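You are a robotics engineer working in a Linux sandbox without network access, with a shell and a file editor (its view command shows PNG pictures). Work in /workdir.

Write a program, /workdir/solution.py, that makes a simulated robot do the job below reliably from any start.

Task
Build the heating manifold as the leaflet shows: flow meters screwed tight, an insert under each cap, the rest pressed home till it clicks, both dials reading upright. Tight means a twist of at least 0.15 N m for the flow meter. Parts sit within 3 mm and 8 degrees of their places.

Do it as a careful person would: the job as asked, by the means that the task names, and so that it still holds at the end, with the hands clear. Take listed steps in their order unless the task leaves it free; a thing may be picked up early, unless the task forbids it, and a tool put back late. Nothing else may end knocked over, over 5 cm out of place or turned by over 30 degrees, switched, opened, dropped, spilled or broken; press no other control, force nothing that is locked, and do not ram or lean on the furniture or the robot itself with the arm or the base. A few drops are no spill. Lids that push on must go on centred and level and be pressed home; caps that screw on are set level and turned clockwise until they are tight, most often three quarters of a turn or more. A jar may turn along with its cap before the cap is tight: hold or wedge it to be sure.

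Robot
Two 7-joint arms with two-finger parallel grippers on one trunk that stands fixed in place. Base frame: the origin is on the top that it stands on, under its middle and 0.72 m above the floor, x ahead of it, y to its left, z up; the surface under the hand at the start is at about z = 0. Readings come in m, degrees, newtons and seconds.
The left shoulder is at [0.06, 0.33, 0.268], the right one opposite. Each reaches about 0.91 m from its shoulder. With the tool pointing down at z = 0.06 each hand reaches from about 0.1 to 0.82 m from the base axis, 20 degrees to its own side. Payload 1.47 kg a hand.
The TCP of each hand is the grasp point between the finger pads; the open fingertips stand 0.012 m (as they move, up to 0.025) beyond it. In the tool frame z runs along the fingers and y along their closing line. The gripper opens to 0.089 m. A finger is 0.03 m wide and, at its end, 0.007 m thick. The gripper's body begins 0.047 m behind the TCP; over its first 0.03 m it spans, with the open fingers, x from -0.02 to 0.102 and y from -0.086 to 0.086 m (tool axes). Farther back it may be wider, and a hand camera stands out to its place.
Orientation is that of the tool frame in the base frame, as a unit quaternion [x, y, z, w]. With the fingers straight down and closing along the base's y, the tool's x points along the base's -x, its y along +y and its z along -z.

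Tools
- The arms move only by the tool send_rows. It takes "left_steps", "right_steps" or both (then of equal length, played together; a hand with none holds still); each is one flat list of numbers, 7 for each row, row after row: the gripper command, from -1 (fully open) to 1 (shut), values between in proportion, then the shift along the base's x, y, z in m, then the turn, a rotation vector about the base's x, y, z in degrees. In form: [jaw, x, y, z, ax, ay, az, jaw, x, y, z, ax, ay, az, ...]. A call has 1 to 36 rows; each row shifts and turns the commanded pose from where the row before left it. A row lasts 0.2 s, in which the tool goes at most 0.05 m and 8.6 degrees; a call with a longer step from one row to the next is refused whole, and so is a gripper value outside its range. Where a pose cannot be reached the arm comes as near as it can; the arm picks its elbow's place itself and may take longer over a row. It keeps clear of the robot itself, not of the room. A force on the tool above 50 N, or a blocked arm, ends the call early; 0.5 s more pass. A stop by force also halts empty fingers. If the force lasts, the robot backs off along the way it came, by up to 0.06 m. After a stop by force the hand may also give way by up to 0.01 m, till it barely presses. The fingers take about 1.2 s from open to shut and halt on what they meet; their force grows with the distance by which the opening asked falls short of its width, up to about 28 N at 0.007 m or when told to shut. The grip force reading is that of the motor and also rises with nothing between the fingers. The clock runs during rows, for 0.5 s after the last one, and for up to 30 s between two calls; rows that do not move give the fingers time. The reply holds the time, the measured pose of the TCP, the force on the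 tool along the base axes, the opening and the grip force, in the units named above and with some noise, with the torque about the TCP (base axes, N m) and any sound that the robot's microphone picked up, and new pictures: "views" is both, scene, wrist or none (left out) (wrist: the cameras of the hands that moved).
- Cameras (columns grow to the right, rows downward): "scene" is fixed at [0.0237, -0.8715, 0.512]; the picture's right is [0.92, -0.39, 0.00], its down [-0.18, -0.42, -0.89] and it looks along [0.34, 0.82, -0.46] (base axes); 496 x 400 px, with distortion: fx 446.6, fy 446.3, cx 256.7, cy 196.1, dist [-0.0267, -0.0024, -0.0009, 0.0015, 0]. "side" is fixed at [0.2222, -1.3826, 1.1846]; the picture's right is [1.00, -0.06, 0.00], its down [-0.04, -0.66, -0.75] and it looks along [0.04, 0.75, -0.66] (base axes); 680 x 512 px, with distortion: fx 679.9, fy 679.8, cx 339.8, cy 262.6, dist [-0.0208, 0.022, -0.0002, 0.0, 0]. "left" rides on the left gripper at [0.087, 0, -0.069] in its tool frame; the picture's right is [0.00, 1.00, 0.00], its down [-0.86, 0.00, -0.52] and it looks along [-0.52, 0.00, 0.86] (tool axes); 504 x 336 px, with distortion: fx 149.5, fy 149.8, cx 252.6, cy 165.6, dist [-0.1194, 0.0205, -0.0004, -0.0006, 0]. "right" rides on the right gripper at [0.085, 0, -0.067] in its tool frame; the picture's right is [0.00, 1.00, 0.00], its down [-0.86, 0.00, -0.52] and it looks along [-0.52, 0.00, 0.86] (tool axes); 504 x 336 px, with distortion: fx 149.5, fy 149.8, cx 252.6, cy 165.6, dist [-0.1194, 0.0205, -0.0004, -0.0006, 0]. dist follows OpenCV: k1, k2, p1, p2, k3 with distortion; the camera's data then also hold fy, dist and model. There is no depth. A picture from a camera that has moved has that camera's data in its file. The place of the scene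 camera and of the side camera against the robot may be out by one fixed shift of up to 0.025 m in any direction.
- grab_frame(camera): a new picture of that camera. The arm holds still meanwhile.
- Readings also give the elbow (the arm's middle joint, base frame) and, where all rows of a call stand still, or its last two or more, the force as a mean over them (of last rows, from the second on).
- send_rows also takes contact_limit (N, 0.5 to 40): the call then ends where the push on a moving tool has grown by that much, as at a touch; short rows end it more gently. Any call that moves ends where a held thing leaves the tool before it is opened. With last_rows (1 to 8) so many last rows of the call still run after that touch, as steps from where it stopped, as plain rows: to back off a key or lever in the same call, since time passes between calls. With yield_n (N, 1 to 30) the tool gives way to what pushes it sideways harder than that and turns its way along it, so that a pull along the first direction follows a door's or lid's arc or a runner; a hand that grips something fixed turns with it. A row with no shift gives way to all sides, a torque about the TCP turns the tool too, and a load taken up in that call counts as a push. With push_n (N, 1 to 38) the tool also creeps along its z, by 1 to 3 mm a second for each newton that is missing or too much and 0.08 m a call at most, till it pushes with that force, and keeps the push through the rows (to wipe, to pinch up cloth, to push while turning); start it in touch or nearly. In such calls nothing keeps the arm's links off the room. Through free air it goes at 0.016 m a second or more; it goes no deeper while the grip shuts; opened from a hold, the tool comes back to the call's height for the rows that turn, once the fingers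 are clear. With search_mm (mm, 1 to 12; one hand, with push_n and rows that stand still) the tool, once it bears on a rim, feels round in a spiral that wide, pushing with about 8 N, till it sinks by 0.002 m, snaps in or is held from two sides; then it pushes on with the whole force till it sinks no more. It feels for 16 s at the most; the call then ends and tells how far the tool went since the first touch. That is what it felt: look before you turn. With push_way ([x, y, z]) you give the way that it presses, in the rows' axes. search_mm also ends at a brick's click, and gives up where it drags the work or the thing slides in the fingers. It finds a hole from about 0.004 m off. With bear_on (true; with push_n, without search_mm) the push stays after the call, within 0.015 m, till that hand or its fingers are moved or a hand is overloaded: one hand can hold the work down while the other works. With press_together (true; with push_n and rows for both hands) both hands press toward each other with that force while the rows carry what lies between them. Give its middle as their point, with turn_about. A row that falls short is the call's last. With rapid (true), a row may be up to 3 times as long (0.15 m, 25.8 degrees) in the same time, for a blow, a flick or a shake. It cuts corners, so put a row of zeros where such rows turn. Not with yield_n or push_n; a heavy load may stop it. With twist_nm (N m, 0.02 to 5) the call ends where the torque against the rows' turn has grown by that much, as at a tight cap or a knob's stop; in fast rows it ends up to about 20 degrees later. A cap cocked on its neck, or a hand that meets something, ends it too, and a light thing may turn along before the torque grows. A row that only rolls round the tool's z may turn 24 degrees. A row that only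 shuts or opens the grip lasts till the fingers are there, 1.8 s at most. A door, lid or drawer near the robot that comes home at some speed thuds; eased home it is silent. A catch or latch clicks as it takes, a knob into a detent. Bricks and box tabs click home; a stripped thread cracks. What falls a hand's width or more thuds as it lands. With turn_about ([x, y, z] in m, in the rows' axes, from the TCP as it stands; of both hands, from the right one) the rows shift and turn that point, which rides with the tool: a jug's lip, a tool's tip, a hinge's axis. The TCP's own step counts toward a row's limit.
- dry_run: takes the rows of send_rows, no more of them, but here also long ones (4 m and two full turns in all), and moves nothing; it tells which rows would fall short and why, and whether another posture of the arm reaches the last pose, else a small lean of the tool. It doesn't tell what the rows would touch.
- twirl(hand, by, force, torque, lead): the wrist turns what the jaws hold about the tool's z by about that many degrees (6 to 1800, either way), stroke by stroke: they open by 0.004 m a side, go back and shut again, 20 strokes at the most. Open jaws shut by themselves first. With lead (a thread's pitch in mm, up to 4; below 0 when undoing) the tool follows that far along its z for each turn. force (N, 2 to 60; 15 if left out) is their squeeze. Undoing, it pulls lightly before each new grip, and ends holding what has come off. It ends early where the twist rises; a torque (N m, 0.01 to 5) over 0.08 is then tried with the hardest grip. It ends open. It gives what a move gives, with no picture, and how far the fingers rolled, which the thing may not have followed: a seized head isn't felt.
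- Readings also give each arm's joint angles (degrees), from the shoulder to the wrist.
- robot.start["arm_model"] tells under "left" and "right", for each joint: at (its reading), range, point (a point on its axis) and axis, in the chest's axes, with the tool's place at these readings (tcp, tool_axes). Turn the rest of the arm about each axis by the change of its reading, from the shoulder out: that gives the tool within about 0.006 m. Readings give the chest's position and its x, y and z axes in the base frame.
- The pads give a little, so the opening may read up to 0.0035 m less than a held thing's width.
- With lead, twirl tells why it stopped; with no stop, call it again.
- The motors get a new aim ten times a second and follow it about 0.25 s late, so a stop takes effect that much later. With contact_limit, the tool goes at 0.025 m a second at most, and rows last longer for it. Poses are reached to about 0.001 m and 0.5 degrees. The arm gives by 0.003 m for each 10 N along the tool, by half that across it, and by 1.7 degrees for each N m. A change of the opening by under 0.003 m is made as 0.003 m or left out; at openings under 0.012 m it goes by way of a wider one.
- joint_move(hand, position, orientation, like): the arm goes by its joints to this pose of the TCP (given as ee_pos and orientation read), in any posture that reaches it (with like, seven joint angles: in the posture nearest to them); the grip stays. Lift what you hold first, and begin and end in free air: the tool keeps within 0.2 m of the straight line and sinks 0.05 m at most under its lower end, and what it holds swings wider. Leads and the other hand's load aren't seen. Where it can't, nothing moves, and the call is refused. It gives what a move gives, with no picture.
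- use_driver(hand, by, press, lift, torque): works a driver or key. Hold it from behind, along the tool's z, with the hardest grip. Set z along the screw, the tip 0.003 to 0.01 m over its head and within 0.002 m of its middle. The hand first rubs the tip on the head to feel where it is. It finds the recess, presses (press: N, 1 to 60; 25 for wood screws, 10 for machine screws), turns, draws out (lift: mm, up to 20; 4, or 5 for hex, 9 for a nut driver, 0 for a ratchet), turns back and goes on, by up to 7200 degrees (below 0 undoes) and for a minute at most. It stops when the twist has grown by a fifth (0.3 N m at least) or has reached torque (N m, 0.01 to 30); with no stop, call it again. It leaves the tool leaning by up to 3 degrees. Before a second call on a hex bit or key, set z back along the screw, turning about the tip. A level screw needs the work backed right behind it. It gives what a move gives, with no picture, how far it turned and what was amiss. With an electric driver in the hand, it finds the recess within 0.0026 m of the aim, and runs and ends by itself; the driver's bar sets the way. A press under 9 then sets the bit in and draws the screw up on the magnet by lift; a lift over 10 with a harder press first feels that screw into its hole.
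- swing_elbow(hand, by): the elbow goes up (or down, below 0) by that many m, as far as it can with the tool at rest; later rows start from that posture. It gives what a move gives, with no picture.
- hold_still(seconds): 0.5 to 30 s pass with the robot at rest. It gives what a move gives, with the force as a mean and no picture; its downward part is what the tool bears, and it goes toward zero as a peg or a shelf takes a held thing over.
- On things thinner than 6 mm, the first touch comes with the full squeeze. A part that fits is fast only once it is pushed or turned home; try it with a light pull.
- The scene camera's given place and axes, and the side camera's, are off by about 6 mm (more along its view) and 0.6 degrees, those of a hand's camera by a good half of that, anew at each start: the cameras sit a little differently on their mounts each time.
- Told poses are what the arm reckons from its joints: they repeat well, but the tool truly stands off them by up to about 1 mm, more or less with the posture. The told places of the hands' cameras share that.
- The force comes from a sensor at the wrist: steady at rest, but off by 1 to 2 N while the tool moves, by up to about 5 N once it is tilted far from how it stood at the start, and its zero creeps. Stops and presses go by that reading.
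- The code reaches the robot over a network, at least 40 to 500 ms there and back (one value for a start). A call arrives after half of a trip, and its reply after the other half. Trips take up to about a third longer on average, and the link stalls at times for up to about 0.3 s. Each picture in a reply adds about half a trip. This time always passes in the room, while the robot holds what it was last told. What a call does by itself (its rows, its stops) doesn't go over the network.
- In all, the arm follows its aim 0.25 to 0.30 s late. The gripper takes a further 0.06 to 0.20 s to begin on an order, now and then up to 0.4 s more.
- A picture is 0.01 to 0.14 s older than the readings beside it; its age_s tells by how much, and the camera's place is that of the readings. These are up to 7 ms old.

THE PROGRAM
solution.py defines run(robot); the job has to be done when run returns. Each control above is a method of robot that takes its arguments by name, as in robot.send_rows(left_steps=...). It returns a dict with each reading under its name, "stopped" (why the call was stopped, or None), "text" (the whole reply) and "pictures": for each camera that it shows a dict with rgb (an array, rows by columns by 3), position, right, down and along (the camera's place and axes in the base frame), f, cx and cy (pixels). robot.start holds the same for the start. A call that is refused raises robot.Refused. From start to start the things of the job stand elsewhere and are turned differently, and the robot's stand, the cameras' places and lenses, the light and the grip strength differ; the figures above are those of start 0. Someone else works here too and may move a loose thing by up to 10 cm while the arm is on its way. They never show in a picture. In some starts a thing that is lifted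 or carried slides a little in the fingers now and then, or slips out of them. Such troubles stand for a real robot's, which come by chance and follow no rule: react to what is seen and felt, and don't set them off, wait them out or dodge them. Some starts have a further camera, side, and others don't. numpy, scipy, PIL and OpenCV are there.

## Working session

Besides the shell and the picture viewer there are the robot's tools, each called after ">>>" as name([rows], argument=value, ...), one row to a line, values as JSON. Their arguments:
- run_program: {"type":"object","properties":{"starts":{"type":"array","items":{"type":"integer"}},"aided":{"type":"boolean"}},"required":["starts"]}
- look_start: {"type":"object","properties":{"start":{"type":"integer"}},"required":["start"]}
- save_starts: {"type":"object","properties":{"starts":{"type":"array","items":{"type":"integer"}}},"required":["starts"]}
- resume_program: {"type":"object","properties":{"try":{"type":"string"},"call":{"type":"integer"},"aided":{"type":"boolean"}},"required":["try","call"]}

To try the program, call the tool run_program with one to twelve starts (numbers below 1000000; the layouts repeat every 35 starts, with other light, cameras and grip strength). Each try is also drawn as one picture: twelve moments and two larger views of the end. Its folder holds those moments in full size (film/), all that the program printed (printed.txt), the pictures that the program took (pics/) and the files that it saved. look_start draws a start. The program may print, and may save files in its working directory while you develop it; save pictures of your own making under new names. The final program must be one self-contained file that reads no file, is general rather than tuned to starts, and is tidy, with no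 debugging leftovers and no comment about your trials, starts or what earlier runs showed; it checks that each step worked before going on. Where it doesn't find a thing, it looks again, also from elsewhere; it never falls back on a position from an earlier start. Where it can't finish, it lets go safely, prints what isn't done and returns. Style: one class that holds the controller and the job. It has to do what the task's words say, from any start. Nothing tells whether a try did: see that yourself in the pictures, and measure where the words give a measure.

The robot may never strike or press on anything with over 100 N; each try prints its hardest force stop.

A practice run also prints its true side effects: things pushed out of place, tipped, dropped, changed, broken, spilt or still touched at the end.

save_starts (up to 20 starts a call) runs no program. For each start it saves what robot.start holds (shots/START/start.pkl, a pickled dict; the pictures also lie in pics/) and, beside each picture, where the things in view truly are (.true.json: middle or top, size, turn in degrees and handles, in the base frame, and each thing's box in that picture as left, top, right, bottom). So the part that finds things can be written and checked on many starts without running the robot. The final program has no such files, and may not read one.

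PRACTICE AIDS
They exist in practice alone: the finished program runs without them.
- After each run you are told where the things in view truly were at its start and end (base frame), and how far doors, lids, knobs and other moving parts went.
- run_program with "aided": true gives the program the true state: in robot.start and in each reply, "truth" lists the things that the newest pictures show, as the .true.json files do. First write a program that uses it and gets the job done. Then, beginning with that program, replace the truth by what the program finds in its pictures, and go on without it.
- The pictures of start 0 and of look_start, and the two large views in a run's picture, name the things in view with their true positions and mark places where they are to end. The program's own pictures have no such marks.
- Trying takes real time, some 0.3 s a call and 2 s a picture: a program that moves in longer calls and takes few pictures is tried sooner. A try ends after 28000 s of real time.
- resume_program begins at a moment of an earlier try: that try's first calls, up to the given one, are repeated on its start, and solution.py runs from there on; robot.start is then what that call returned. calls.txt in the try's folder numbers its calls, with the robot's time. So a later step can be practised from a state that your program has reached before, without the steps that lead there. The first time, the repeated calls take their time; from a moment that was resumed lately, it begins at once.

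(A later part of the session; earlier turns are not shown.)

```bash
cd /workdir/src; sed -n 301,600p f_job.py; cat z_run.py y_log.py mk.sh z_slip.py
```

```text
        aside = self.shifted(self.tool(hand), self.way_out(hand, part) + 0.002 * UP)
        self.held = part
        self.glide(hand, [aside, self.free_above(aside, self.carried_balls(hand), self.room(hand), 0.04)], 0.012)

    def check_hold(self, hand):
        """Measures how far the part has slid down or tipped between the fingers, and how a dial has turned."""
        part, view = self.held, self.take_view(hand)
        start, across = view.tool @ part.hold, view.tool[:3, 1]
        pads = view.tool @ self.pose(z=self.fingertip(part.grip.width) - 0.006)

        def pose_of(numbers):
            tipped = pads @ self.pose(pitch=tilt + numbers[2]) @ np.linalg.inv(pads) @ start
            return self.shifted(tipped, numbers[0] * across + numbers[1] * UP)

        self.check(Record(kind=part.kind, pose=start), 'held')  #D
        best = 0.55
        for tilt in (0, -20, 20, -40, 40, -60, 60) if part.kind == 'handle' else (0,):
            spread = (0.001, 0.004, 6.0 * (part.kind == 'handle'))
            numbers, share, count = self.fit([view], part.shape, pose_of, spread, None, (6, 4, 3, 2, 1.5, 1.5))
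            self.log('hold', tilt, numbers * (1000, 1000, 1), share, count)  #D
            if share > best:
                turn = self.dial_turn(view, pose_of(numbers)) if part.kind == 'thermometer' else 0
                pose = pose_of((0, min(numbers[1], 0), numbers[2] * (abs(tilt + numbers[2]) > 4)))
                best, part.hold = share, np.linalg.inv(view.tool) @ pose @ self.pose(yaw=turn)
            if best > 0.8:
                break

    def carry(self, hand, job):
        """Brings the held part above its place; gives the station there and the tool's pose with the part seated."""
        part = self.held
        for _ in range(3):
            options = self.holds(hand, part.grip) and self.place_options(hand, job, part, part.hold, part.grip)
            if not options:
                break
            plan = min(options, key=lambda place: place.cost + 0.05 * np.linalg.norm(place.joints - self.joints(hand)))
            self.log('place', job.kind, job.seat[:3, 3], round(plan.cost), plan.joints)  #D
            job.failures.append((hand, plan.pose))
            if not self.travel(hand, plan.joints, plan.hover) or not self.holds(hand, part.grip):
                continue
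            if not part.astray:
                self.check_hold(hand)
            seat = job.seat
            if job.kind not in KEYED or not job.fitting:
                seat = self.pose(*seat[:3, 3], self.yaw(self.tool(hand) @ part.hold), job.tilt)
            home = seat @ np.linalg.inv(part.hold)
            if self.alike(home, plan.pose, 0.02, 8):
                return plan, home
        return None, None

    def feed(self, hand, job, home):
        """Lowers the held part into its place, feeling for the hole where it meets a rim; gives how far short it stops."""
        def short():
            return self.tool(hand)[2, 3] - home[2, 3] - job.catch

        self.glide(hand, [self.shifted(home, UP * (job.catch - 0.001))], 0.002, contact_limit=4)
        if not job.travel:
            return 0
        if short() > 0.0025:
            self.rows(hand, np.zeros((2, 6)), push_n=10, search_mm=3 + len(job.failures[:4]), push_way=[0, 0, -1])
        return short()

    def press(self, hand, job, idle):
        """Presses the held part ever harder till it clicks, else tries it with a light pull; tells whether it sits."""
        if job.kind not in CLICKING:
            forces = (8,)
        else:
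            forces = (12, 18, 24, 30, 36, 36)
        for force in forces:
            if not self.clicked:
                self.bear(hand, force, idle)
        self.log('pressed', self.force(hand) - idle, self.clicked)  #D
        self.bear(hand, 0, idle)
        if self.clicked or job.kind not in CLICKING:
            return True
        self.bear(hand, -6, idle)
        fast = self.force(hand)[2] - idle[2] < -4
        self.log('PULLED', self.force(hand) - idle)  #D
        self.bear(hand, 0, idle)
        return fast

    def seat(self, hand, job, home):
        """Feeds the held part in and presses it home, with a new grip if it sticks half way; tells whether it sits."""
        grip, idle, self.clicked = self.held.grip, self.force(hand), False
        for last in (False, True):
            short = self.feed(hand, job, home)
            if not self.holds(hand, grip):
                break
            if short <= min(0.5 * (job.travel - job.catch), 0.005) and (not job.fitting or self.press(hand, job, idle)):
                return True
            if last or short + job.catch > job.travel - 0.006:
                break
            self.log('REGRIP', short)  #D
            self.set_jaws(hand, grip.width + 0.009)
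            self.glide(hand, [self.shifted(home, UP * (job.catch + np.clip(short, 0, 0.003)))], 0.005, True)
            self.set_jaws(hand, 0)
        return False

    def install(self, job):
        """Carries the held part to its place, seats it and lets go of it; tells whether all that worked."""
        hand, part = self.active, self.held
        plan, home = self.carry(hand, job)
        if plan is None:
            return False
        mouth = self.shifted(home, UP * (job.travel + 0.005))
        self.glide(hand, [self.shifted(mouth, 0.01 * UP), mouth], 0.005, True, contact_limit=6)
        if not (self.holds(hand, part.grip) and self.seat(hand, job, home)):
            self.log('NOT SEATED', (self.tool(hand) - home)[:3, 3] * 1000)  #D
            self.take_view(hand)  #D
            self.check(Record(kind=part.kind, pose=self.tool(hand) @ part.hold), 'stuck')  #D
            self.glide(hand, [self.shifted(self.tool(hand), UP * (plan.hover[2, 3] - self.tool(hand)[2, 3]))], 0.012)
            return False
        self.log('seated', (self.tool(hand) - home)[:3, 3] * 1000)  #D
        self.set_jaws(hand, plan.width)
        self.held, part.fitted, part.pose = None, job.fitting, home @ part.hold
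        job.done = not (job.fitting and job.kind == 'flow meter') or self.tighten(hand, part)
        self.glide(hand, [self.free_above(self.tool(hand), self.carried_balls(hand), self.room(hand), 0.055)])
        seen = self.measure(self.take_view(hand), part.kind, part.colour, part.pose, self.cover(part), True)  #D
        self.log('fitted', seen and ((seen.pose - part.pose)[:3, 3] * 1000, round(seen.share, 2), seen.count, round(self.yaw(seen.pose), 1)))  #D
        self.check(part, 'fitted')  #D
        return True

    def tighten(self, hand, part):
        """Screws in the flow meter between the open fingers, and tells whether it came tight."""
        stand = self.pose(*part.pose[:3, 3] + KINDS[part.kind].catch * UP)
        self.glide(hand, [stand @ self.grasp(part.grip, self.yaw(self.tool(hand)))], 0.005, True)
        turned, tight = 0, False
        for _ in range(4):
            reply = self.call('twirl', hand=hand, by=1800, torque=TIGHT, lead=THREAD_PITCH)
            self.jaw[hand] = 1 - 2 * self.opening(hand) / FULL_OPENING
            turned += reply.get('fingers rolled', 0)
            tight = 'twist' in str(reply['stopped']) and turned > 0.8 * THREAD_TURN
            if tight or turned > 1.8 * THREAD_TURN:
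                break
        self.log('TIGHT' if tight else 'NOT TIGHT', turned)  #D
        return tight

    def laying_job(self, part, pose):
        """A job that only sets a part down in about this pose, on the bench or in the hole of its block."""
        rest = KINDS[part.kind].rest
        travel = BLOCK_TOP - rest if rest and not part.astray and abs(pose[2, 3] - rest) < 0.001 else 0
        return Record(kind=part.kind, colour=part.colour, seat=self.pose(*pose[:3, 3], self.yaw(pose)), tilt=self.pitch(pose),
                      turns=(0, -30, 30) if part.kind == 'handle' or pose[2, 2] < 0.98 else None, travel=travel,
                      catch=0 if travel else -0.005, failures=[], fitting=False, done=False)

    def free_spots(self, part, tilt=0):
        """Jobs that lay a part on a free piece of the bench, the handiest first."""
        spots = self.plane(np.arange(-0.1, 0.09, 0.02), np.arange(-0.5, 0.5, 0.02), 0).reshape(-1, 3)
        spots = self.apply(self.manifold, spots)
        gaps = self.column_gaps(np.r_[self.room(self.active, part).columns, BASES], spots).min(1)
        gaps = np.min([gaps, self.leaflet_gaps(spots), self.left_edge - spots[:, 1] - 0.05], axis=0)
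        merit = np.minimum(gaps, 0.1 if part.astray else 0.07) - 0.1 * np.linalg.norm(spots - part.pose[:3, 3], axis=1)
        # A fallen part may drop the last bit, unless it is to stand on its stem.
        height = self.lying_height(part.shape, tilt) + 0.004 * (part.astray and (tilt > 0 or not KINDS[part.kind].rest))
        for _ in range(3):
            spot = spots[merit.argmax()]
            merit[np.linalg.norm(spots - spot, axis=1) < 0.1] = -1
            yield self.laying_job(part, self.lying(part.shape, *spot[:2], height, 0, tilt))

    def put_down(self):
        """Sets the held part back where it was taken, or else on a free spot."""
        part = self.held
        self.log('PUT DOWN', part.kind)  #D
        for job in [self.laying_job(part, part.pose), *self.free_spots(part, part.tilt)]:
            if not self.still_held() or self.install(job):
                return
        if self.still_held():
            raise RuntimeError(f'there is no place to put the {part.kind} down')

    def still_held(self):
        """Whether a part is in the hand; where one has slipped out, the spot below the hand is noted."""
        if self.held and not self.holds(self.active, self.held.grip):
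            self.log('LOST', self.held.kind)  #D
            self.take_view(self.active)  #D
            self.log('TRUTH', [(t['name'], t['centre'], t['tilt']) for t in self.truth or [] if self.held.kind in t['name']])  #D
            self.forget(self.held)
            self.held, self.fallen = None, self.tool(self.active)[:3, 3] * (1, 1, 0)
        return self.held is not None

    def rescue(self, part):
        """Lays a fallen part on a free spot, as upright as one grip allows; tells whether there was a grip to try."""
        plan = self.plan_next_rescue(part)
        if plan is None:
            self.log('NO RESCUE')  #D
            return False
        self.log('RESCUE', plan.hand, round(part.tilt), round(plan.job.tilt), plan.style, round(plan.cost), plan.job.seat[:3, 3], plan.joints)  #D
        self.take_over(plan.hand)
        self.set_jaws(plan.hand, plan.width)
        if not self.travel(plan.hand, plan.joints, plan.hover):
            part.failures.append((plan.hand, plan.pose))
        elif self.take(plan) and self.still_held() and not self.install(plan.job):
            self.put_down()
        return True

    def recover(self, job):
        """Finds a job's part that has fallen, and stands it up where it can be taken."""
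        failures = []
        for _ in range(8):
            spot, self.fallen = job.seat[:3, 3] * (1, 1, 0) if self.fallen is None else self.fallen, None
            part = self.find_stray(job.kind, job.colour, spot)
            if part is None:
                self.log('NOT FOUND')  #D
                return
            self.check(part, 'FOUND')  #D
            self.parts.append(part)
            part.failures = failures
            if part.tilt == 0 and self.plan_pick(job, [part]):
                part.astray, part.failures = False, []
                return
            if not self.rescue(part):
                return
            self.forget(part)
            if self.fallen is None:
                self.fallen = part.pose[:3, 3] * (1, 1, 0)

    def room_when_fitted(self, job):
        """The parts as they will stand when a job's turn has come."""
        earlier = self.jobs[:next(i for i, other in enumerate(self.jobs) if other is job)]
        return [part for part in self.loose() if part.kind == job.kind] + [
            Record(kind=other.kind, colour=other.colour, shape=self.shape(other.kind, other.colour), pose=other.seat, fitted=True)
            for other in earlier]

    def make_room(self, job):
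        """Lays a job's part aside where the parts fitted before it would hem it in."""
        self.search(job)
        present, self.parts = self.parts, self.room_when_fitted(job)
        plan = self.plan_pick(job, self.loose(job))
        self.parts = present
        cost = plan.cost if plan else np.inf
        if not self.loose(job) or cost < HEMMED_IN:
            return
        for aside in self.free_spots(self.loose(job)[0]):
            plan = self.plan_pick(aside, self.loose(job))
            self.log('ASIDE', job.colour, cost, plan and plan.cost)  #D
            if plan and plan.cost < min(cost - 30, 2 * HEMMED_IN) and self.carry_out(aside, 3):
                for part in self.loose(job):
                    part.failures.clear()
                return

    def carry_out(self, job, tries=6):
        """Fetches a part and seats it, trying anew after a miss; tells whether it has been set in its place."""
        for attempt in range(tries):
            self.search(job, (0.2, 0.16, 0.26)[attempt % 3])
            if not self.loose(job) and attempt > 0:
                self.recover(job)
                if not self.loose(job):
                    break
            if not self.fetch(job):
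                continue
            for _ in range(2):
                if self.still_held() and self.install(job):
                    return True
            if self.still_held():
                self.put_down()
            if self.fallen is not None:
                self.recover(job)
        return False

    def build(self):
        """Does the jobs in the leaflet's order, and then tries once more those that are left."""
        self.survey()
        for job in self.jobs:
            job.seat = self.manifold @ job.seat
        for job in 2 * self.jobs:
            if job.placed or job.after and not job.after.done:
                continue
            for later in self.jobs:
                if later.kind == 'handle' and not later.placed and (job is later or job is self.jobs[0] or job is self.jobs[12]):
                    self.make_room(later)
            self.log('JOB', job.kind, job.colour)  #D
            job.placed = self.carry_out(job)

    def run(self):
        try:
            self.build()
        except (RuntimeError, self.robot.Refused) as trouble:
            print('Stopped:', trouble)
            if self.held:
                self.put_down()
        if self.active and not self.travel(self.active, PARKED):
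            self.glide(self.active, [self.shifted(self.tool(self.active), 0.05 * UP)], contact_limit=6)
        for job in self.jobs:
            if not job.done:
                print('Not done:', job.name)


def run(robot):
    ManifoldBuilder(robot).run()
    def log(self, *words):  #D
        with np.printoptions(precision=4, suppress=True, linewidth=250), open('log.txt', 'a') as f:  #D
            print(self.state.get('clock'), *[w.round(1) if isinstance(w, np.ndarray) and np.abs(w).max() > 1 else round(w, 2) if isinstance(w, float) else w for w in words], file=f)  #D
  #D
    def debug(self, control, arguments, reply):  #D
        hand = arguments.get('hand') or ('left' if 'left_steps' in arguments else 'right')  #D
        self.calls = getattr(self, 'calls', 0) + 1  #D
        extra = {k: v for k, v in reply.items() if not k.startswith(('left', 'right', 'chest')) and k not in ('text', 'pictures', 'clock', 'truth', 'arm_model') and v is not None}  #D
        off = np.abs(self.joints(hand) - arguments['like']).max().round() if 'like' in arguments else ''  #D
        extra = {k[-22:]: re.sub(r'stopped in row \d+ \(\w+ hand\): |; the commanded pose is now the measured one', '', v) if isinstance(v, str) else v for k, v in extra.items() if not k.startswith('stopped in')}  #D
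        control += str(arguments.get('push_n', '')) + 's' * ('search_mm' in arguments)  #D
        self.log('   ', control, hand[0], self.tool(hand)[:3, 3], self.joints(hand).round().astype(int), off, 'F', reply.get(hand + '_wrist_force'), 'w', str(self.opening(hand)), extra or '')  #D
  #D
    def check(self, part, tag):  #D
        same = [t for t in getattr(self, 'truth', None) or [] if part.kind in t['name']]  #D
        if same:  #D
            mid = self.apply(part.pose, (0, 0, same[0]['size'][2] / 2))  #D
            t = min(same, key=lambda t: np.linalg.norm(t['centre'] - mid))  #D
            self.log('truth', tag, t['name'], 'err', ((mid - t['centre']) * 1000).round(1), 'yaw', round(float(self.yaw(part.pose)) - 90, 1), t['yaw'], 'tilt', t['tilt'])  #D
  #D
cd /workdir/src; cat a_head.py b_arm.py c_see.py d_fit.py e_find.py e_stray.py f_job.py y_log.py ${1:-z_run.py} > ../solution.py

def run(robot):
    b=ManifoldBuilder(robot);rng=np.random.default_rng(int(abs(robot.start['pictures']['left']['rgb'].sum())%100000)+SEED)
    chosen={int(rng.choice(g)) for g in ((0,1,2,3),(4,5,6,7),(8,9,10,11),(12,13),(14,15),(16,17))}
    carry=b.carry
    def slipping(hand,job):
        k=[i for i,j in enumerate(b.jobs) if j is job]
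        if not k or k[0] not in chosen: return carry(hand,job)
        chosen.remove(k[0]);part=b.held;T=b.tool(hand)
        options=b.place_options(hand,job,part,part.hold,part.grip);H=min(options,key=lambda o:o.cost).hover
        for n in range(12):
            s=rng.uniform(0,1);P=T.copy();P[:3,3]+=s*(H[:3,3]-T[:3,3]);P[2,3]+=0.01*n
            P[:3,:3]=Rotation.from_rotvec(rng.normal(0,4,3),degrees=True).as_matrix()@P[:3,:3]
            q=b.posture_near(hand,P,b.joints(hand))
            if q is not None and b.clearance(hand,q,b.room(hand),b.carried_balls(hand))[0]>0.01 and b.travel(hand,q,P): break
        b.log('SLIP',job.kind,job.colour,round(s,2),b.tool(hand)[:3,3])
        b.set_jaws(hand,part.grip.width+0.006);b.call('hold_still',seconds=2);b.set_jaws(hand,0)
        return None,None
    b.carry=slipping;b.run()
SEED=0
```

```bash
cd /workdir/src; sh mk.sh; python3 -c "import ast;ast.parse(open('../solution.py').read())"; cat rs.sh sm.sh lg.sh; df -h /workdir | tail -1; du -sh ../runs
```

```text
# short story of the recoveries in runs
for d in "$@"; do echo "== $d"; grep -E "SLIP|TRUTH|FOUND|RESCUE|MISSED|NOT |PUT DOWN|NO WAY|REGRIP|stray|left the tool|blocked" $d/log.txt | python3 -c "
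import sys,re
out=[]
for l in sys.stdin:
    l=re.sub(r'\s+',' ',l).strip();t=l.split(' ');k=t[1]
    if k=='SLIP': out.append('\n'+t[0]+' '+' '.join(t[2:4])[:9]+' '+re.search(r' (\d\.\d+) \[',l).group(1))
    elif k=='TRUTH': pass
    elif k=='stray': out.append('s'+t[-1])
    elif k=='truth': out.append('[true '+t[-1]+' e'+str(round(max(abs(float(x)) for x in re.search(r'\[(.*?)\]',l).group(1).split())))+']')
    elif k=='RESCUE': out.append(t[2][0]+t[3]+'>'+t[4])
    else: out.append(' '.join(t[1:3]) if k in('NO','NOT','PUT') else k[:9])
print(' '.join(out))
"; done
# short summary of troubles in runs
for d in "$@"; do echo "== $d"; grep -E "MISSED|NOT |LOST|ASIDE|NO WAY|REFUSED|PULLED|PUT DOWN|left the tool|leaves|passed its limit|blocked|LYING|REGRIP|SLIP|FOUND|RESCUE" $d/log.txt | sed -E "s/'head pan, tilt': \[[^]]*\]//; s/ +/ /g" | cut -c1-${W:-110} | head -${N:-8}; done
#!/bin/sh
# lg.sh RUN PATTERN BEFORE AFTER : a short excerpt of a log
grep -m${5:-1} -B${3:-3} -A${4:-8} -E "$2" /workdir/runs/$1/log.txt | sed -E "s/'head pan, tilt': \[[^]]*\]//; s/the force on the tool changed by as much.*got/touch/; s/it sank and bears again, or is held from two sides/sank/; s/np.float64//g; s/array//g; s/ +/ /g" | cut -c1-${6:-170}
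/dev/vda        252G  3.7G   78G   5% /
1.8G	../runs
```

>>> run_program(starts=[71,73,74,76,79,81])

```text
start 71: the program ran to its end; ended at 1001 s after 392 calls; force stops 0; side effects: none; picture: runs/019_start71/film.png
truly, at the start (base frame, m): valve insert middle [0.417, 0.353, 0.024], turned -123.0 degrees; valve insert middle [0.387, 0.307, 0.024], turned -123.0 degrees; valve insert middle [0.358, 0.261, 0.024], turned -123.0 degrees; valve insert middle [0.328, 0.214, 0.024], turned -123.0 degrees; flow meter middle [0.467, 0.321, 0.044], turned -123.0 degrees; blue valve cap middle [0.229, -0.377, 0.015], turned -62.0 degrees; flow meter middle [0.438, 0.275, 0.044], turned -123.0 degrees; blue valve cap middle [0.179, -0.212, 0.015], turned -110.0 degrees; flow meter middle [0.408, 0.228, 0.044], turned -123.0 degrees; blue valve cap middle [0.293, -0.375, 0.015], turned -87.0 degrees; flow meter middle [0.379, 0.182, 0.044], turned -123.0 degrees; blue valve cap middle [0.324, -0.26, 0.015], turned -86.0 degrees; air vent middle [0.381, -0.492, 0.043], turned -122.0 degrees; red thermometer middle [0.328, -0.459, 0.023], turned -122.0 degrees; red handle middle [0.36, -0.346, 0.01], turned -82.0 degrees; air vent middle [0.342, -0.553, 0.043], turned -122.0 degrees
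truly, at the end (base frame, m): valve insert middle [0.258, -0.175, 0.083], turned 161.0 degrees; valve insert middle [0.258, -0.01, 0.083], turned 177.0 degrees; valve insert middle [0.258, -0.065, 0.083], turned -167.0 degrees; valve insert middle [0.258, -0.12, 0.083], turned -166.0 degrees; flow meter middle [0.388, -0.12, 0.097], turned -178.0 degrees; blue valve cap middle [0.258, -0.065, 0.09], turned -47.0 degrees; flow meter middle [0.388, -0.065, 0.097], turned -151.0 degrees; blue valve cap middle [0.258, -0.01, 0.09], turned 40.0 degrees; flow meter middle [0.388, -0.175, 0.097], turned -166.0 degrees; blue valve cap middle [0.258, -0.12, 0.09], turned -73.0 degrees; flow meter middle [0.388, -0.01, 0.097], turned -136.0 degrees; blue valve cap middle [0.258, -0.175, 0.09], turned -87.0 degrees; air vent middle [0.388, -0.238, 0.094], turned -77.0 degrees; red thermometer middle [0.388, 0.052, 0.082], turned -90.0 degrees; red handle middle [0.388, 0.115, 0.081], turned -90.0 degrees; air vent middle [0.258, -0.238, 0.094], turned -63.0 degrees

start 73: the program ran to its end; ended at 1168 s after 394 calls; force stops 0; side effects: none; picture: runs/019_start73/film.png
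truly, at the start (base frame, m): valve insert middle [0.175, 0.675, 0.024], turned -83.0 degrees; valve insert middle [0.181, 0.621, 0.024], turned -83.0 degrees; valve insert middle [0.188, 0.566, 0.024], turned -83.0 degrees; valve insert middle [0.194, 0.511, 0.024], turned -83.0 degrees; flow meter middle [0.234, 0.682, 0.044], turned -83.0 degrees; blue valve cap middle [0.174, -0.057, 0.015], turned -57.0 degrees; flow meter middle [0.241, 0.628, 0.044], turned -83.0 degrees; blue valve cap middle [0.191, 0.038, 0.015], turned -61.0 degrees; flow meter middle [0.247, 0.573, 0.044], turned -83.0 degrees; blue valve cap middle [0.31, -0.096, 0.015], turned -94.0 degrees; flow meter middle [0.254, 0.519, 0.044], turned -83.0 degrees; blue valve cap middle [0.285, -0.011, 0.015], turned -88.0 degrees; air vent middle [0.335, -0.173, 0.043], turned -99.0 degrees; red thermometer middle [0.274, -0.163, 0.023], turned -99.0 degrees; red handle middle [0.358, -0.036, 0.01], turned -78.0 degrees; air vent middle [0.323, -0.244, 0.043], turned -99.0 degrees
truly, at the end (base frame, m): valve insert middle [0.258, 0.125, 0.083], turned 142.0 degrees; valve insert middle [0.258, 0.235, 0.083], turned -174.0 degrees; valve insert middle [0.258, 0.29, 0.083], turned -127.0 degrees; flow meter middle [0.388, 0.18, 0.097], turned -172.0 degrees; blue valve cap middle [0.258, 0.18, 0.09], turned -43.0 degrees; flow meter middle [0.388, 0.125, 0.097], turned -157.0 degrees; blue valve cap middle [0.258, 0.235, 0.09], turned 15.0 degrees; flow meter middle [0.388, 0.235, 0.097], turned -157.0 degrees; blue valve cap middle [0.258, 0.29, 0.09], turned -64.0 degrees; flow meter middle [0.388, 0.29, 0.097], turned -112.0 degrees; blue valve cap middle [0.258, 0.125, 0.09], turned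 -74.0 degrees; air vent middle [0.388, 0.062, 0.094], turned -69.0 degrees; red thermometer middle [0.388, 0.352, 0.082], turned -89.0 degrees; red handle middle [0.388, 0.415, 0.081], turned -90.0 degrees; air vent middle [0.258, 0.062, 0.094], turned -54.0 degrees; blue thermometer middle [0.258, 0.352, 0.082], turned -91.0 degrees

start 74: the program ran to its end; ended at 1924 s after 1018 calls; force stops 0; side effects: none; picture: runs/019_start74/film.png
truly, at the start (base frame, m): valve insert middle [0.292, 0.713, 0.024], turned -55.0 degrees; valve insert middle [0.323, 0.668, 0.024], turned -55.0 degrees; valve insert middle [0.354, 0.622, 0.024], turned -55.0 degrees; valve insert middle [0.386, 0.577, 0.024], turned -55.0 degrees; flow meter middle [0.341, 0.747, 0.044], turned -55.0 degrees; blue valve cap middle [0.111, 0.119, 0.015], turned -72.0 degrees; flow meter middle [0.373, 0.702, 0.044], turned -55.0 degrees; blue valve cap middle [0.167, 0.199, 0.015], turned -114.0 degrees; flow meter middle [0.404, 0.656, 0.044], turned -55.0 degrees; blue valve cap middle [0.212, -0.004, 0.015], turned -114.0 degrees; flow meter middle [0.435, 0.611, 0.044], turned -55.0 degrees; blue valve cap middle [0.197, 0.093, 0.015], turned -112.0 degrees; air vent middle [0.259, -0.107, 0.043], turned -115.0 degrees; red thermometer middle [0.203, -0.081, 0.023], turned -115.0 degrees; red handle middle [0.343, 0.117, 0.01], turned -100.0 degrees; air vent middle [0.228, -0.172, 0.043], turned -115.0 degrees
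truly, at the end (base frame, m): valve insert middle [0.258, 0.39, 0.083], turned -100.0 degrees; valve insert middle [0.258, 0.335, 0.083], turned -116.0 degrees; valve insert middle [0.258, 0.225, 0.083], turned -13.0 degrees; valve insert middle [0.258, 0.28, 0.083], turned -143.0 degrees; flow meter middle [0.388, 0.39, 0.097], turned -115.0 degrees; blue valve cap middle [0.258, 0.335, 0.09], turned 48.0 degrees; flow meter middle [0.388, 0.335, 0.097], turned -114.0 degrees; blue valve cap middle [0.258, 0.39, 0.09], turned -8.0 degrees; flow meter middle [0.388, 0.225, 0.097], turned -98.0 degrees; blue valve cap middle [0.258, 0.225, 0.09], turned -68.0 degrees; flow meter middle [0.388, 0.28, 0.097], turned -101.0 degrees; blue valve cap middle [0.258, 0.28, 0.09], turned -111.0 degrees; air vent middle [0.36, 0.015, 0.014], turned -120.0 degrees; red thermometer middle [0.388, 0.452, 0.082], turned -90.0 degrees; red handle middle [0.388, 0.515, 0.081], turned -90.0 degrees; air vent middle [0.388, 0.162, 0.094], turned -55.0 degrees
Not done: air vent on the near bar

start 76: the program ran to its end; ended at 1079 s after 403 calls; force stops 0; side effects: none; picture: runs/019_start76/film.png
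truly, at the start (base frame, m): valve insert middle [0.316, 0.335, 0.024], turned -56.0 degrees; valve insert middle [0.347, 0.289, 0.024], turned -56.0 degrees; valve insert middle [0.377, 0.243, 0.024], turned -56.0 degrees; valve insert middle [0.408, 0.198, 0.024], turned -56.0 degrees; flow meter middle [0.367, 0.368, 0.044], turned -56.0 degrees; blue valve cap middle [0.161, -0.364, 0.015], turned -65.0 degrees; flow meter middle [0.397, 0.322, 0.044], turned -56.0 degrees; blue valve cap middle [0.155, -0.223, 0.015], turned -98.0 degrees; flow meter middle [0.427, 0.276, 0.044], turned -56.0 degrees; blue valve cap middle [0.226, -0.354, 0.015], turned -121.0 degrees; flow meter middle [0.458, 0.231, 0.044], turned -56.0 degrees; blue valve cap middle [0.216, -0.268, 0.015], turned -87.0 degrees; air vent middle [0.384, -0.47, 0.043], turned -107.0 degrees; red thermometer middle [0.324, -0.452, 0.023], turned -107.0 degrees; red handle middle [0.459, -0.282, 0.01], turned -75.0 degrees; air vent middle [0.363, -0.539, 0.043], turned -107.0 degrees
truly, at the end (base frame, m): valve insert middle [0.258, -0.01, 0.083], turned -102.0 degrees; valve insert middle [0.258, -0.065, 0.083], turned -102.0 degrees; valve insert middle [0.258, -0.12, 0.083], turned -132.0 degrees; valve insert middle [0.258, -0.175, 0.083], turned -101.0 degrees; flow meter middle [0.388, -0.01, 0.097], turned -98.0 degrees; blue valve cap middle [0.258, -0.065, 0.09], turned -125.0 degrees; flow meter middle [0.388, -0.065, 0.097], turned -99.0 degrees; blue valve cap middle [0.258, -0.01, 0.09], turned -136.0 degrees; flow meter middle [0.388, -0.12, 0.097], turned -98.0 degrees; blue valve cap middle [0.258, -0.12, 0.09], turned -91.0 degrees; flow meter middle [0.388, -0.175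, 0.097], turned -98.0 degrees; blue valve cap middle [0.258, -0.175, 0.09], turned -72.0 degrees; air vent middle [0.258, -0.238, 0.094], turned -47.0 degrees; red thermometer middle [0.388, 0.052, 0.082], turned -90.0 degrees; red handle middle [0.388, 0.115, 0.081], turned -90.0 degrees; air vent middle [0.388, -0.238, 0.094], turned -47.0 degrees

start 79: the program ran to its end; ended at 993 s after 393 calls; force stops 0; side effects: none; picture: runs/019_start79/film.png
truly, at the start (base frame, m): valve insert middle [0.208, 0.743, 0.024], turned -127.0 degrees; valve insert middle [0.175, 0.699, 0.024], turned -127.0 degrees; valve insert middle [0.142, 0.655, 0.024], turned -127.0 degrees; valve insert middle [0.109, 0.612, 0.024], turned -127.0 degrees; flow meter middle [0.256, 0.707, 0.044], turned -127.0 degrees; blue valve cap middle [0.147, 0.109, 0.015], turned -109.0 degrees; flow meter middle [0.223, 0.663, 0.044], turned -127.0 degrees; blue valve cap middle [0.213, 0.071, 0.015], turned -87.0 degrees; flow meter middle [0.19, 0.619, 0.044], turned -127.0 degrees; blue valve cap middle [0.277, 0.001, 0.015], turned -114.0 degrees; flow meter middle [0.157, 0.575, 0.044], turned -127.0 degrees; blue valve cap middle [0.425, 0.094, 0.015], turned -110.0 degrees; air vent middle [0.401, -0.071, 0.043], turned -95.0 degrees; red thermometer middle [0.339, -0.066, 0.023], turned -95.0 degrees; red handle middle [0.364, 0.007, 0.01], turned -106.0 degrees; air vent middle [0.395, -0.143, 0.043], turned -95.0 degrees
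truly, at the end (base frame, m): valve insert middle [0.258, 0.225, 0.083], turned 143.0 degrees; valve insert middle [0.258, 0.28, 0.083], turned 143.0 degrees; valve insert middle [0.258, 0.335, 0.083], turned 173.0 degrees; flow meter middle [0.388, 0.225, 0.097], turned 159.0 degrees; blue valve cap middle [0.258, 0.335, 0.09], turned -109.0 degrees; flow meter middle [0.388, 0.28, 0.097], turned 163.0 degrees; blue valve cap middle [0.258, 0.28, 0.09], turned -87.0 degrees; flow meter middle [0.388, 0.335, 0.097], turned 161.0 degrees; blue valve cap middle [0.258, 0.39, 0.09], turned 125.0 degrees; flow meter middle [0.388, 0.39, 0.097], turned 175.0 degrees; blue valve cap middle [0.258, 0.225, 0.09], turned -95.0 degrees; air vent middle [0.388, 0.162, 0.094], turned -78.0 degrees; red thermometer middle [0.388, 0.452, 0.082], turned -90.0 degrees; red handle middle [0.388, 0.515, 0.081], turned -90.0 degrees; air vent middle [0.258, 0.162, 0.094], turned -49.0 degrees; blue thermometer middle [0.258, 0.452, 0.082], turned -90.0 degrees

start 81: the program ran to its end; ended at 976 s after 397 calls; force stops 0; side effects: none; picture: runs/019_start81/film.png
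truly, at the start (base frame, m): valve insert middle [0.149, 0.622, 0.024], turned -60.0 degrees; valve insert middle [0.176, 0.574, 0.024], turned -60.0 degrees; valve insert middle [0.204, 0.526, 0.024], turned -60.0 degrees; valve insert middle [0.232, 0.479, 0.024], turned -60.0 degrees; flow meter middle [0.201, 0.652, 0.044], turned -60.0 degrees; blue valve cap middle [0.125, 0.011, 0.015], turned -118.0 degrees; flow meter middle [0.228, 0.604, 0.044], turned -60.0 degrees; blue valve cap middle [0.36, 0.005, 0.015], turned -69.0 degrees; flow meter middle [0.256, 0.557, 0.044], turned -60.0 degrees; blue valve cap middle [0.187, -0.065, 0.015], turned -111.0 degrees; flow meter middle [0.283, 0.509, 0.044], turned -60.0 degrees; blue valve cap middle [0.266, -0.005, 0.015], turned -79.0 degrees; air vent middle [0.408, -0.185, 0.043], turned -104.0 degrees; red thermometer middle [0.348, -0.17, 0.023], turned -104.0 degrees; red handle middle [0.345, -0.083, 0.01], turned -83.0 degrees; air vent middle [0.39, -0.255, 0.043], turned -104.0 degrees
truly, at the end (base frame, m): valve insert middle [0.258, 0.125, 0.083], turned -180.0 degrees; valve insert middle [0.258, 0.18, 0.083], turned -165.0 degrees; valve insert middle [0.258, 0.29, 0.083], turned -135.0 degrees; flow meter middle [0.388, 0.29, 0.097], turned -120.0 degrees; blue valve cap middle [0.258, 0.29, 0.09], turned -160.0 degrees; flow meter middle [0.388, 0.125, 0.097], turned 155.0 degrees; blue valve cap middle [0.258, 0.235, 0.09], turned -24.0 degrees; flow meter middle [0.388, 0.18, 0.097], turned -133.0 degrees; blue valve cap middle [0.258, 0.18, 0.09], turned -80.0 degrees; flow meter middle [0.388, 0.235, 0.097], turned -132.0 degrees; blue valve cap middle [0.258, 0.125, 0.09],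 turned -64.0 degrees; air vent middle [0.388, 0.062, 0.094], turned -74.0 degrees; red thermometer middle [0.388, 0.352, 0.082], turned -89.0 degrees; red handle middle [0.388, 0.415, 0.081], turned -90.0 degrees; air vent middle [0.258, 0.062, 0.094], turned -58.0 degrees; blue thermometer middle [0.258, 0.352, 0.082], turned -88.0 degrees
```

```bash
cd /workdir/runs; sh ../src/rs.sh 019_start74; W=130 N=6 sh ../src/sm.sh 019_start71 019_start73 019_start76 019_start79 019_start81; grep -E "JOB air|LOST|stray|patch|RESCUE|MISSED|NOT |PUT" 019_start74/log.txt | cut -c1-170 | head -70
```

```text
== 019_start74
send_rows joint_mov s0.66 l52>0 s0.75 joint_mov s0.8 l78>0 s0.73 send_rows s0.74 joint_mov s0.65 r90>0 s0.54 l162>90 s0.67 l90>0 s0.59 r160>90 s0.64 l90>0 s0.57 l162>90 NO WAY s0.7 r90>0 send_rows s0.57 r90>0 MISSED s0.41 NO RESCUE s0.52 r163>90 s0.56 l90>0 s0.59 r161>90 send_rows s0.57 l166>90 s0.64 l90>0 s0.62 l167>90 NO WAY s0.65 r90>0 s0.51 r164>90
== 019_start71
769.6 REFUSED [ 81.2 23. -0.9 144.4 7. -32.1 -1.5] [ 74.3 -7.5 -0. 103.7 -21.8 124. 156. ]
== 019_start73
== 019_start76
782.6 MISSED
== 019_start79
== 019_start81
532.5 LOST valve insert
534.9 patch [0.3451 0.6177 0.02  ] 0.48
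539.4 stray valve insert [0.3441 0.6149 0.0357] [215.6  78. ] 642 [0.3434 0.6136 0.0334] [219.7  52.3] 791 0.66
539.4 RESCUE left 52 0 (0, 15, -0.005, 0.004) 60 [0.2214 0.7875 0.    ] [-45.5  -9.1  -0.  154.5   1.9  19.7  -7.5]
567.5 patch [0.2231 0.7897 0.02  ] 0.37
572.4 stray valve insert [0.2231 0.7884 0.0234] [240.9   0. ] 629 [0.2231 0.7884 0.0234] [240.9   0. ] 629 0.75
590.0 LOST valve insert
591.1 patch [0.4419 0.7238 0.02  ] 0.57
595.6 stray valve insert [0.4451 0.7346 0.0117] [91.7 78. ] 746 [0.4451 0.7351 0.0113] [91.3 79.3] 754 0.8
595.6 RESCUE left 78 0 (180, -30, 0.005, 0.001) 93 [0.2214 0.7875 0.    ] [-53.7  46.9  -0.   71.5  16.4  86.1  33. ]
623.1 patch [0.2212 0.7884 0.02  ] 0.41
627.2 stray valve insert [0.221  0.7867 0.0234] [328.7   0. ] 612 [0.2211 0.7866 0.0227] [253.2   0.1] 613 0.73
680.4 LOST valve insert
681.8 patch [0.319  0.6678 0.02  ] 0.41
686.0 stray valve insert [0.3209 0.6683 0.0294] [346.6   0. ] 656 [0.3209 0.6683 0.0294] [346.4   0.5] 658 0.74
907.3 JOB air vent None
922.4 LOST air vent
923.6 patch [0.3084 0.063  0.02  ] 0.7
927.9 stray air vent [0.3057 0.0649 0.014 ] [173.8  90. ] 1368 [0.3073 0.0645 0.0147] [168.9 106.5] 1403 0.65
927.9 RESCUE right 90 0 (180, -30, 0.005, 0.004) 168 [0.2634 0.0276 0.    ] [ 67.9   9.4   0.  134.3 -51.4  39.4 -64.5]
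957.1 patch [0.2708 0.0331 0.02  ] 0.68
961.4 stray air vent [0.2643 0.0278 0.0305] [345   0] 696 [0.2674 0.0277 0.0346] [  3.6 162. ] 914 0.54
961.4 RESCUE left 162 90 (0, 45, 0.005, 0.008) 42 [0.2329 0.0276 0.018 ] [  36.9   19.8   -0.   118.9   28.3   80.1 -154.5]
989.9 patch [0.2613 0.0427 0.02  ] 0.72
994.0 stray air vent [0.259  0.0413 0.014 ] [209.9  90. ] 1457 [0.2599 0.0419 0.0114] [210.7  95.6] 1475 0.67
994.0 RESCUE left 90 0 (0, 45, -0.005, 0.004) 126 [0.2634 0.0276 0.    ] [ 80.1   5.3  -0.  142.8 -48.6  61.6 145.5]
1025.1 patch [0.2572 0.0367 0.02  ] 0.71
1029.3 stray air vent [0.2611 0.0292 0.0305] [341.2   0. ] 838 [0.2607 0.0334 0.0315] [268.5 199.6] 1031 0.59
1029.3 RESCUE right 160 90 (0, 30, 0.005, 0.008) 61 [0.2329 0.0276 0.018 ] [ 67.3  23.3   0.  108.1 -10.2  77.  163.5]
1059.5 patch [0.255  0.0178 0.02  ] 0.73
1063.7 stray air vent [0.2544 0.0165 0.014 ] [148.4  90. ] 1321 [0.2552 0.0163 0.0143] [150.7  95.9] 1334 0.64
1063.7 RESCUE left 90 0 (0, 60, -0.009, 0.008) 140 [0.2634 0.0276 0.    ] [ 94.7  30.3  -0.  167.8  56.  -70.4  16.5]
1108.3 patch [0.259  0.0351 0.02  ] 0.69
1112.5 stray air vent [0.2618 0.0293 0.0305] [356.2   0. ] 811 [0.2614 0.0333 0.0312] [273.3 198.2] 987 0.57
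1112.5 RESCUE left 162 90 (0, 30, 0.005, 0.008) 111 [0.2329 0.0276 0.018 ] [  25.5    1.1   -0.   151.9 -111.7  -28.6   57. ]
1155.1 patch [0.2529 0.0138 0.02  ] 0.76
1159.4 stray air vent [0.2532 0.0144 0.014 ] [149.9  90. ] 1559 [0.2524 0.0148 0.0126] [150.   91.5] 1581 0.7
1159.4 RESCUE right 90 0 (180, -30, 0.009, 0.008) 146 [0.2634 0.0276 0.    ] [ 73.9   5.8   0.  137.4 -37.9  51.5 -48. ]
1175.8 LOST air vent
1177.6 patch [0.2564 0.0132 0.02  ] 0.74
1182.0 stray air vent [0.2547 0.0137 0.014 ] [150.4  90. ] 1192 [0.2552 0.0133 0.014 ] [148.4  87.6] 1215 0.57
1182.0 RESCUE right 90 0 (0, 45, -0.005, 0.004) 172 [0.2634 0.0276 0.    ] [ 82.4  13.3   0.  131.8 -46.4  64.5 144. ]
1287.1 JOB air vent None
1336.3 MISSED
1389.6 patch [ 0.034  -0.0137  0.02  ] 0.71
1395.4 stray air vent [ 0.0339 -0.0001  0.014 ] [102.5  90. ] 947 [0.0343 0.0026 0.0167] [ 99.6 114.3] 1033 0.41
1395.4 NO RESCUE
1539.2 JOB air vent None
1650.7 patch [0.2531 0.0177 0.02  ] 0.63
1655.1 stray air vent [0.2618 0.0274 0.0305] [315.2   0. ] 603 [0.2582 0.0273 0.031 ] [179.1 162.8] 946 0.52
1655.1 RESCUE right 163 90 (0, 30, 0.005, 0.008) 55 [0.2529 0.0276 0.018 ] [ 72.7  -1.8   0.  146.6 -50.8  37.6 115.5]
1684.3 patch [0.2748 0.0155 0.02  ] 0.68
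1688.5 stray air vent [0.2739 0.0158 0.014 ] [150.5  90. ] 1164 [0.2736 0.0158 0.014 ] [150.6  93.1] 1183 0.56
1688.5 RESCUE left 90 0 (0, 60, -0.009, 0.008) 101 [0.3235 0.0077 0.    ] [ 90.4  30.2  -0.  166.4  54.3 -69.6  15. ]
1724.6 patch [0.3192 0.0116 0.02  ] 0.71
1728.8 stray air vent [0.3222 0.0072 0.0305] [249.1   0. ] 825 [0.3226 0.0108 0.0302] [ 81.8 161. ] 1015 0.59
1728.8 RESCUE right 161 90 (0, 30, 0.005, 0.008) 64 [0.293  0.0077 0.018 ] [ 58.8  25.7   0.  104.7 -10.9  77.7 162. ]
1744.8 LOST air vent
1746.5 patch [0.3228 0.0135 0.02  ] 0.72
1750.7 stray air vent [0.3225 0.0083 0.0305] [329.6   0. ] 685 [0.3214 0.0098 0.035 ] [133.4 165.9] 987 0.57
1750.7 RESCUE left 166 90 (0, 45, 0.005, 0.008) 69 [0.293  0.0077 0.018 ] [ 56.8   4.6  -0.  172.2  10.3 -41.8   0. ]
1781.4 patch [0.3213 0.0244 0.02  ] 0.71
1785.7 stray air vent [0.3183 0.0234 0.014 ] [211.2  90. ] 1400 [0.3186 0.0233 0.0136] [209.5  92.1] 1403 0.64
1785.7 RESCUE left 90 0 (0, 45, -0.005, 0.004) 140 [0.3434 0.0278 0.    ] [ 71.6  10.5  -0.  136.3 -51.8  58.8 141. ]
1813.4 patch [0.3401 0.0334 0.02  ] 0.73
1817.6 stray air vent [0.3432 0.028  0.0305] [331.2   0. ] 843 [0.3435 0.03   0.0308] [260.6 193.1] 1076 0.62
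1817.6 RESCUE left 167 90 (0, 30, 0.005, 0.001) 299 [0.3129 0.0278 0.018 ] [  36.7   -4.7   -0.   149.5   55.2   33.1 -109.5]
1850.3 patch [0.333  0.0481 0.02  ] 0.73
1854.5 stray air vent [0.3303 0.0479 0.014 ] [209.5  90. ] 1424 [0.3309 0.048  0.012 ] [209.   93.3] 1477 0.65
1854.5 RESCUE right 90 0 (0, 60, -0.009, 0.008) 122 [0.3634 0.0279 0.    ] [ 79.4  31.7   0.  152.9  47.9 -62.4   4.5]
```

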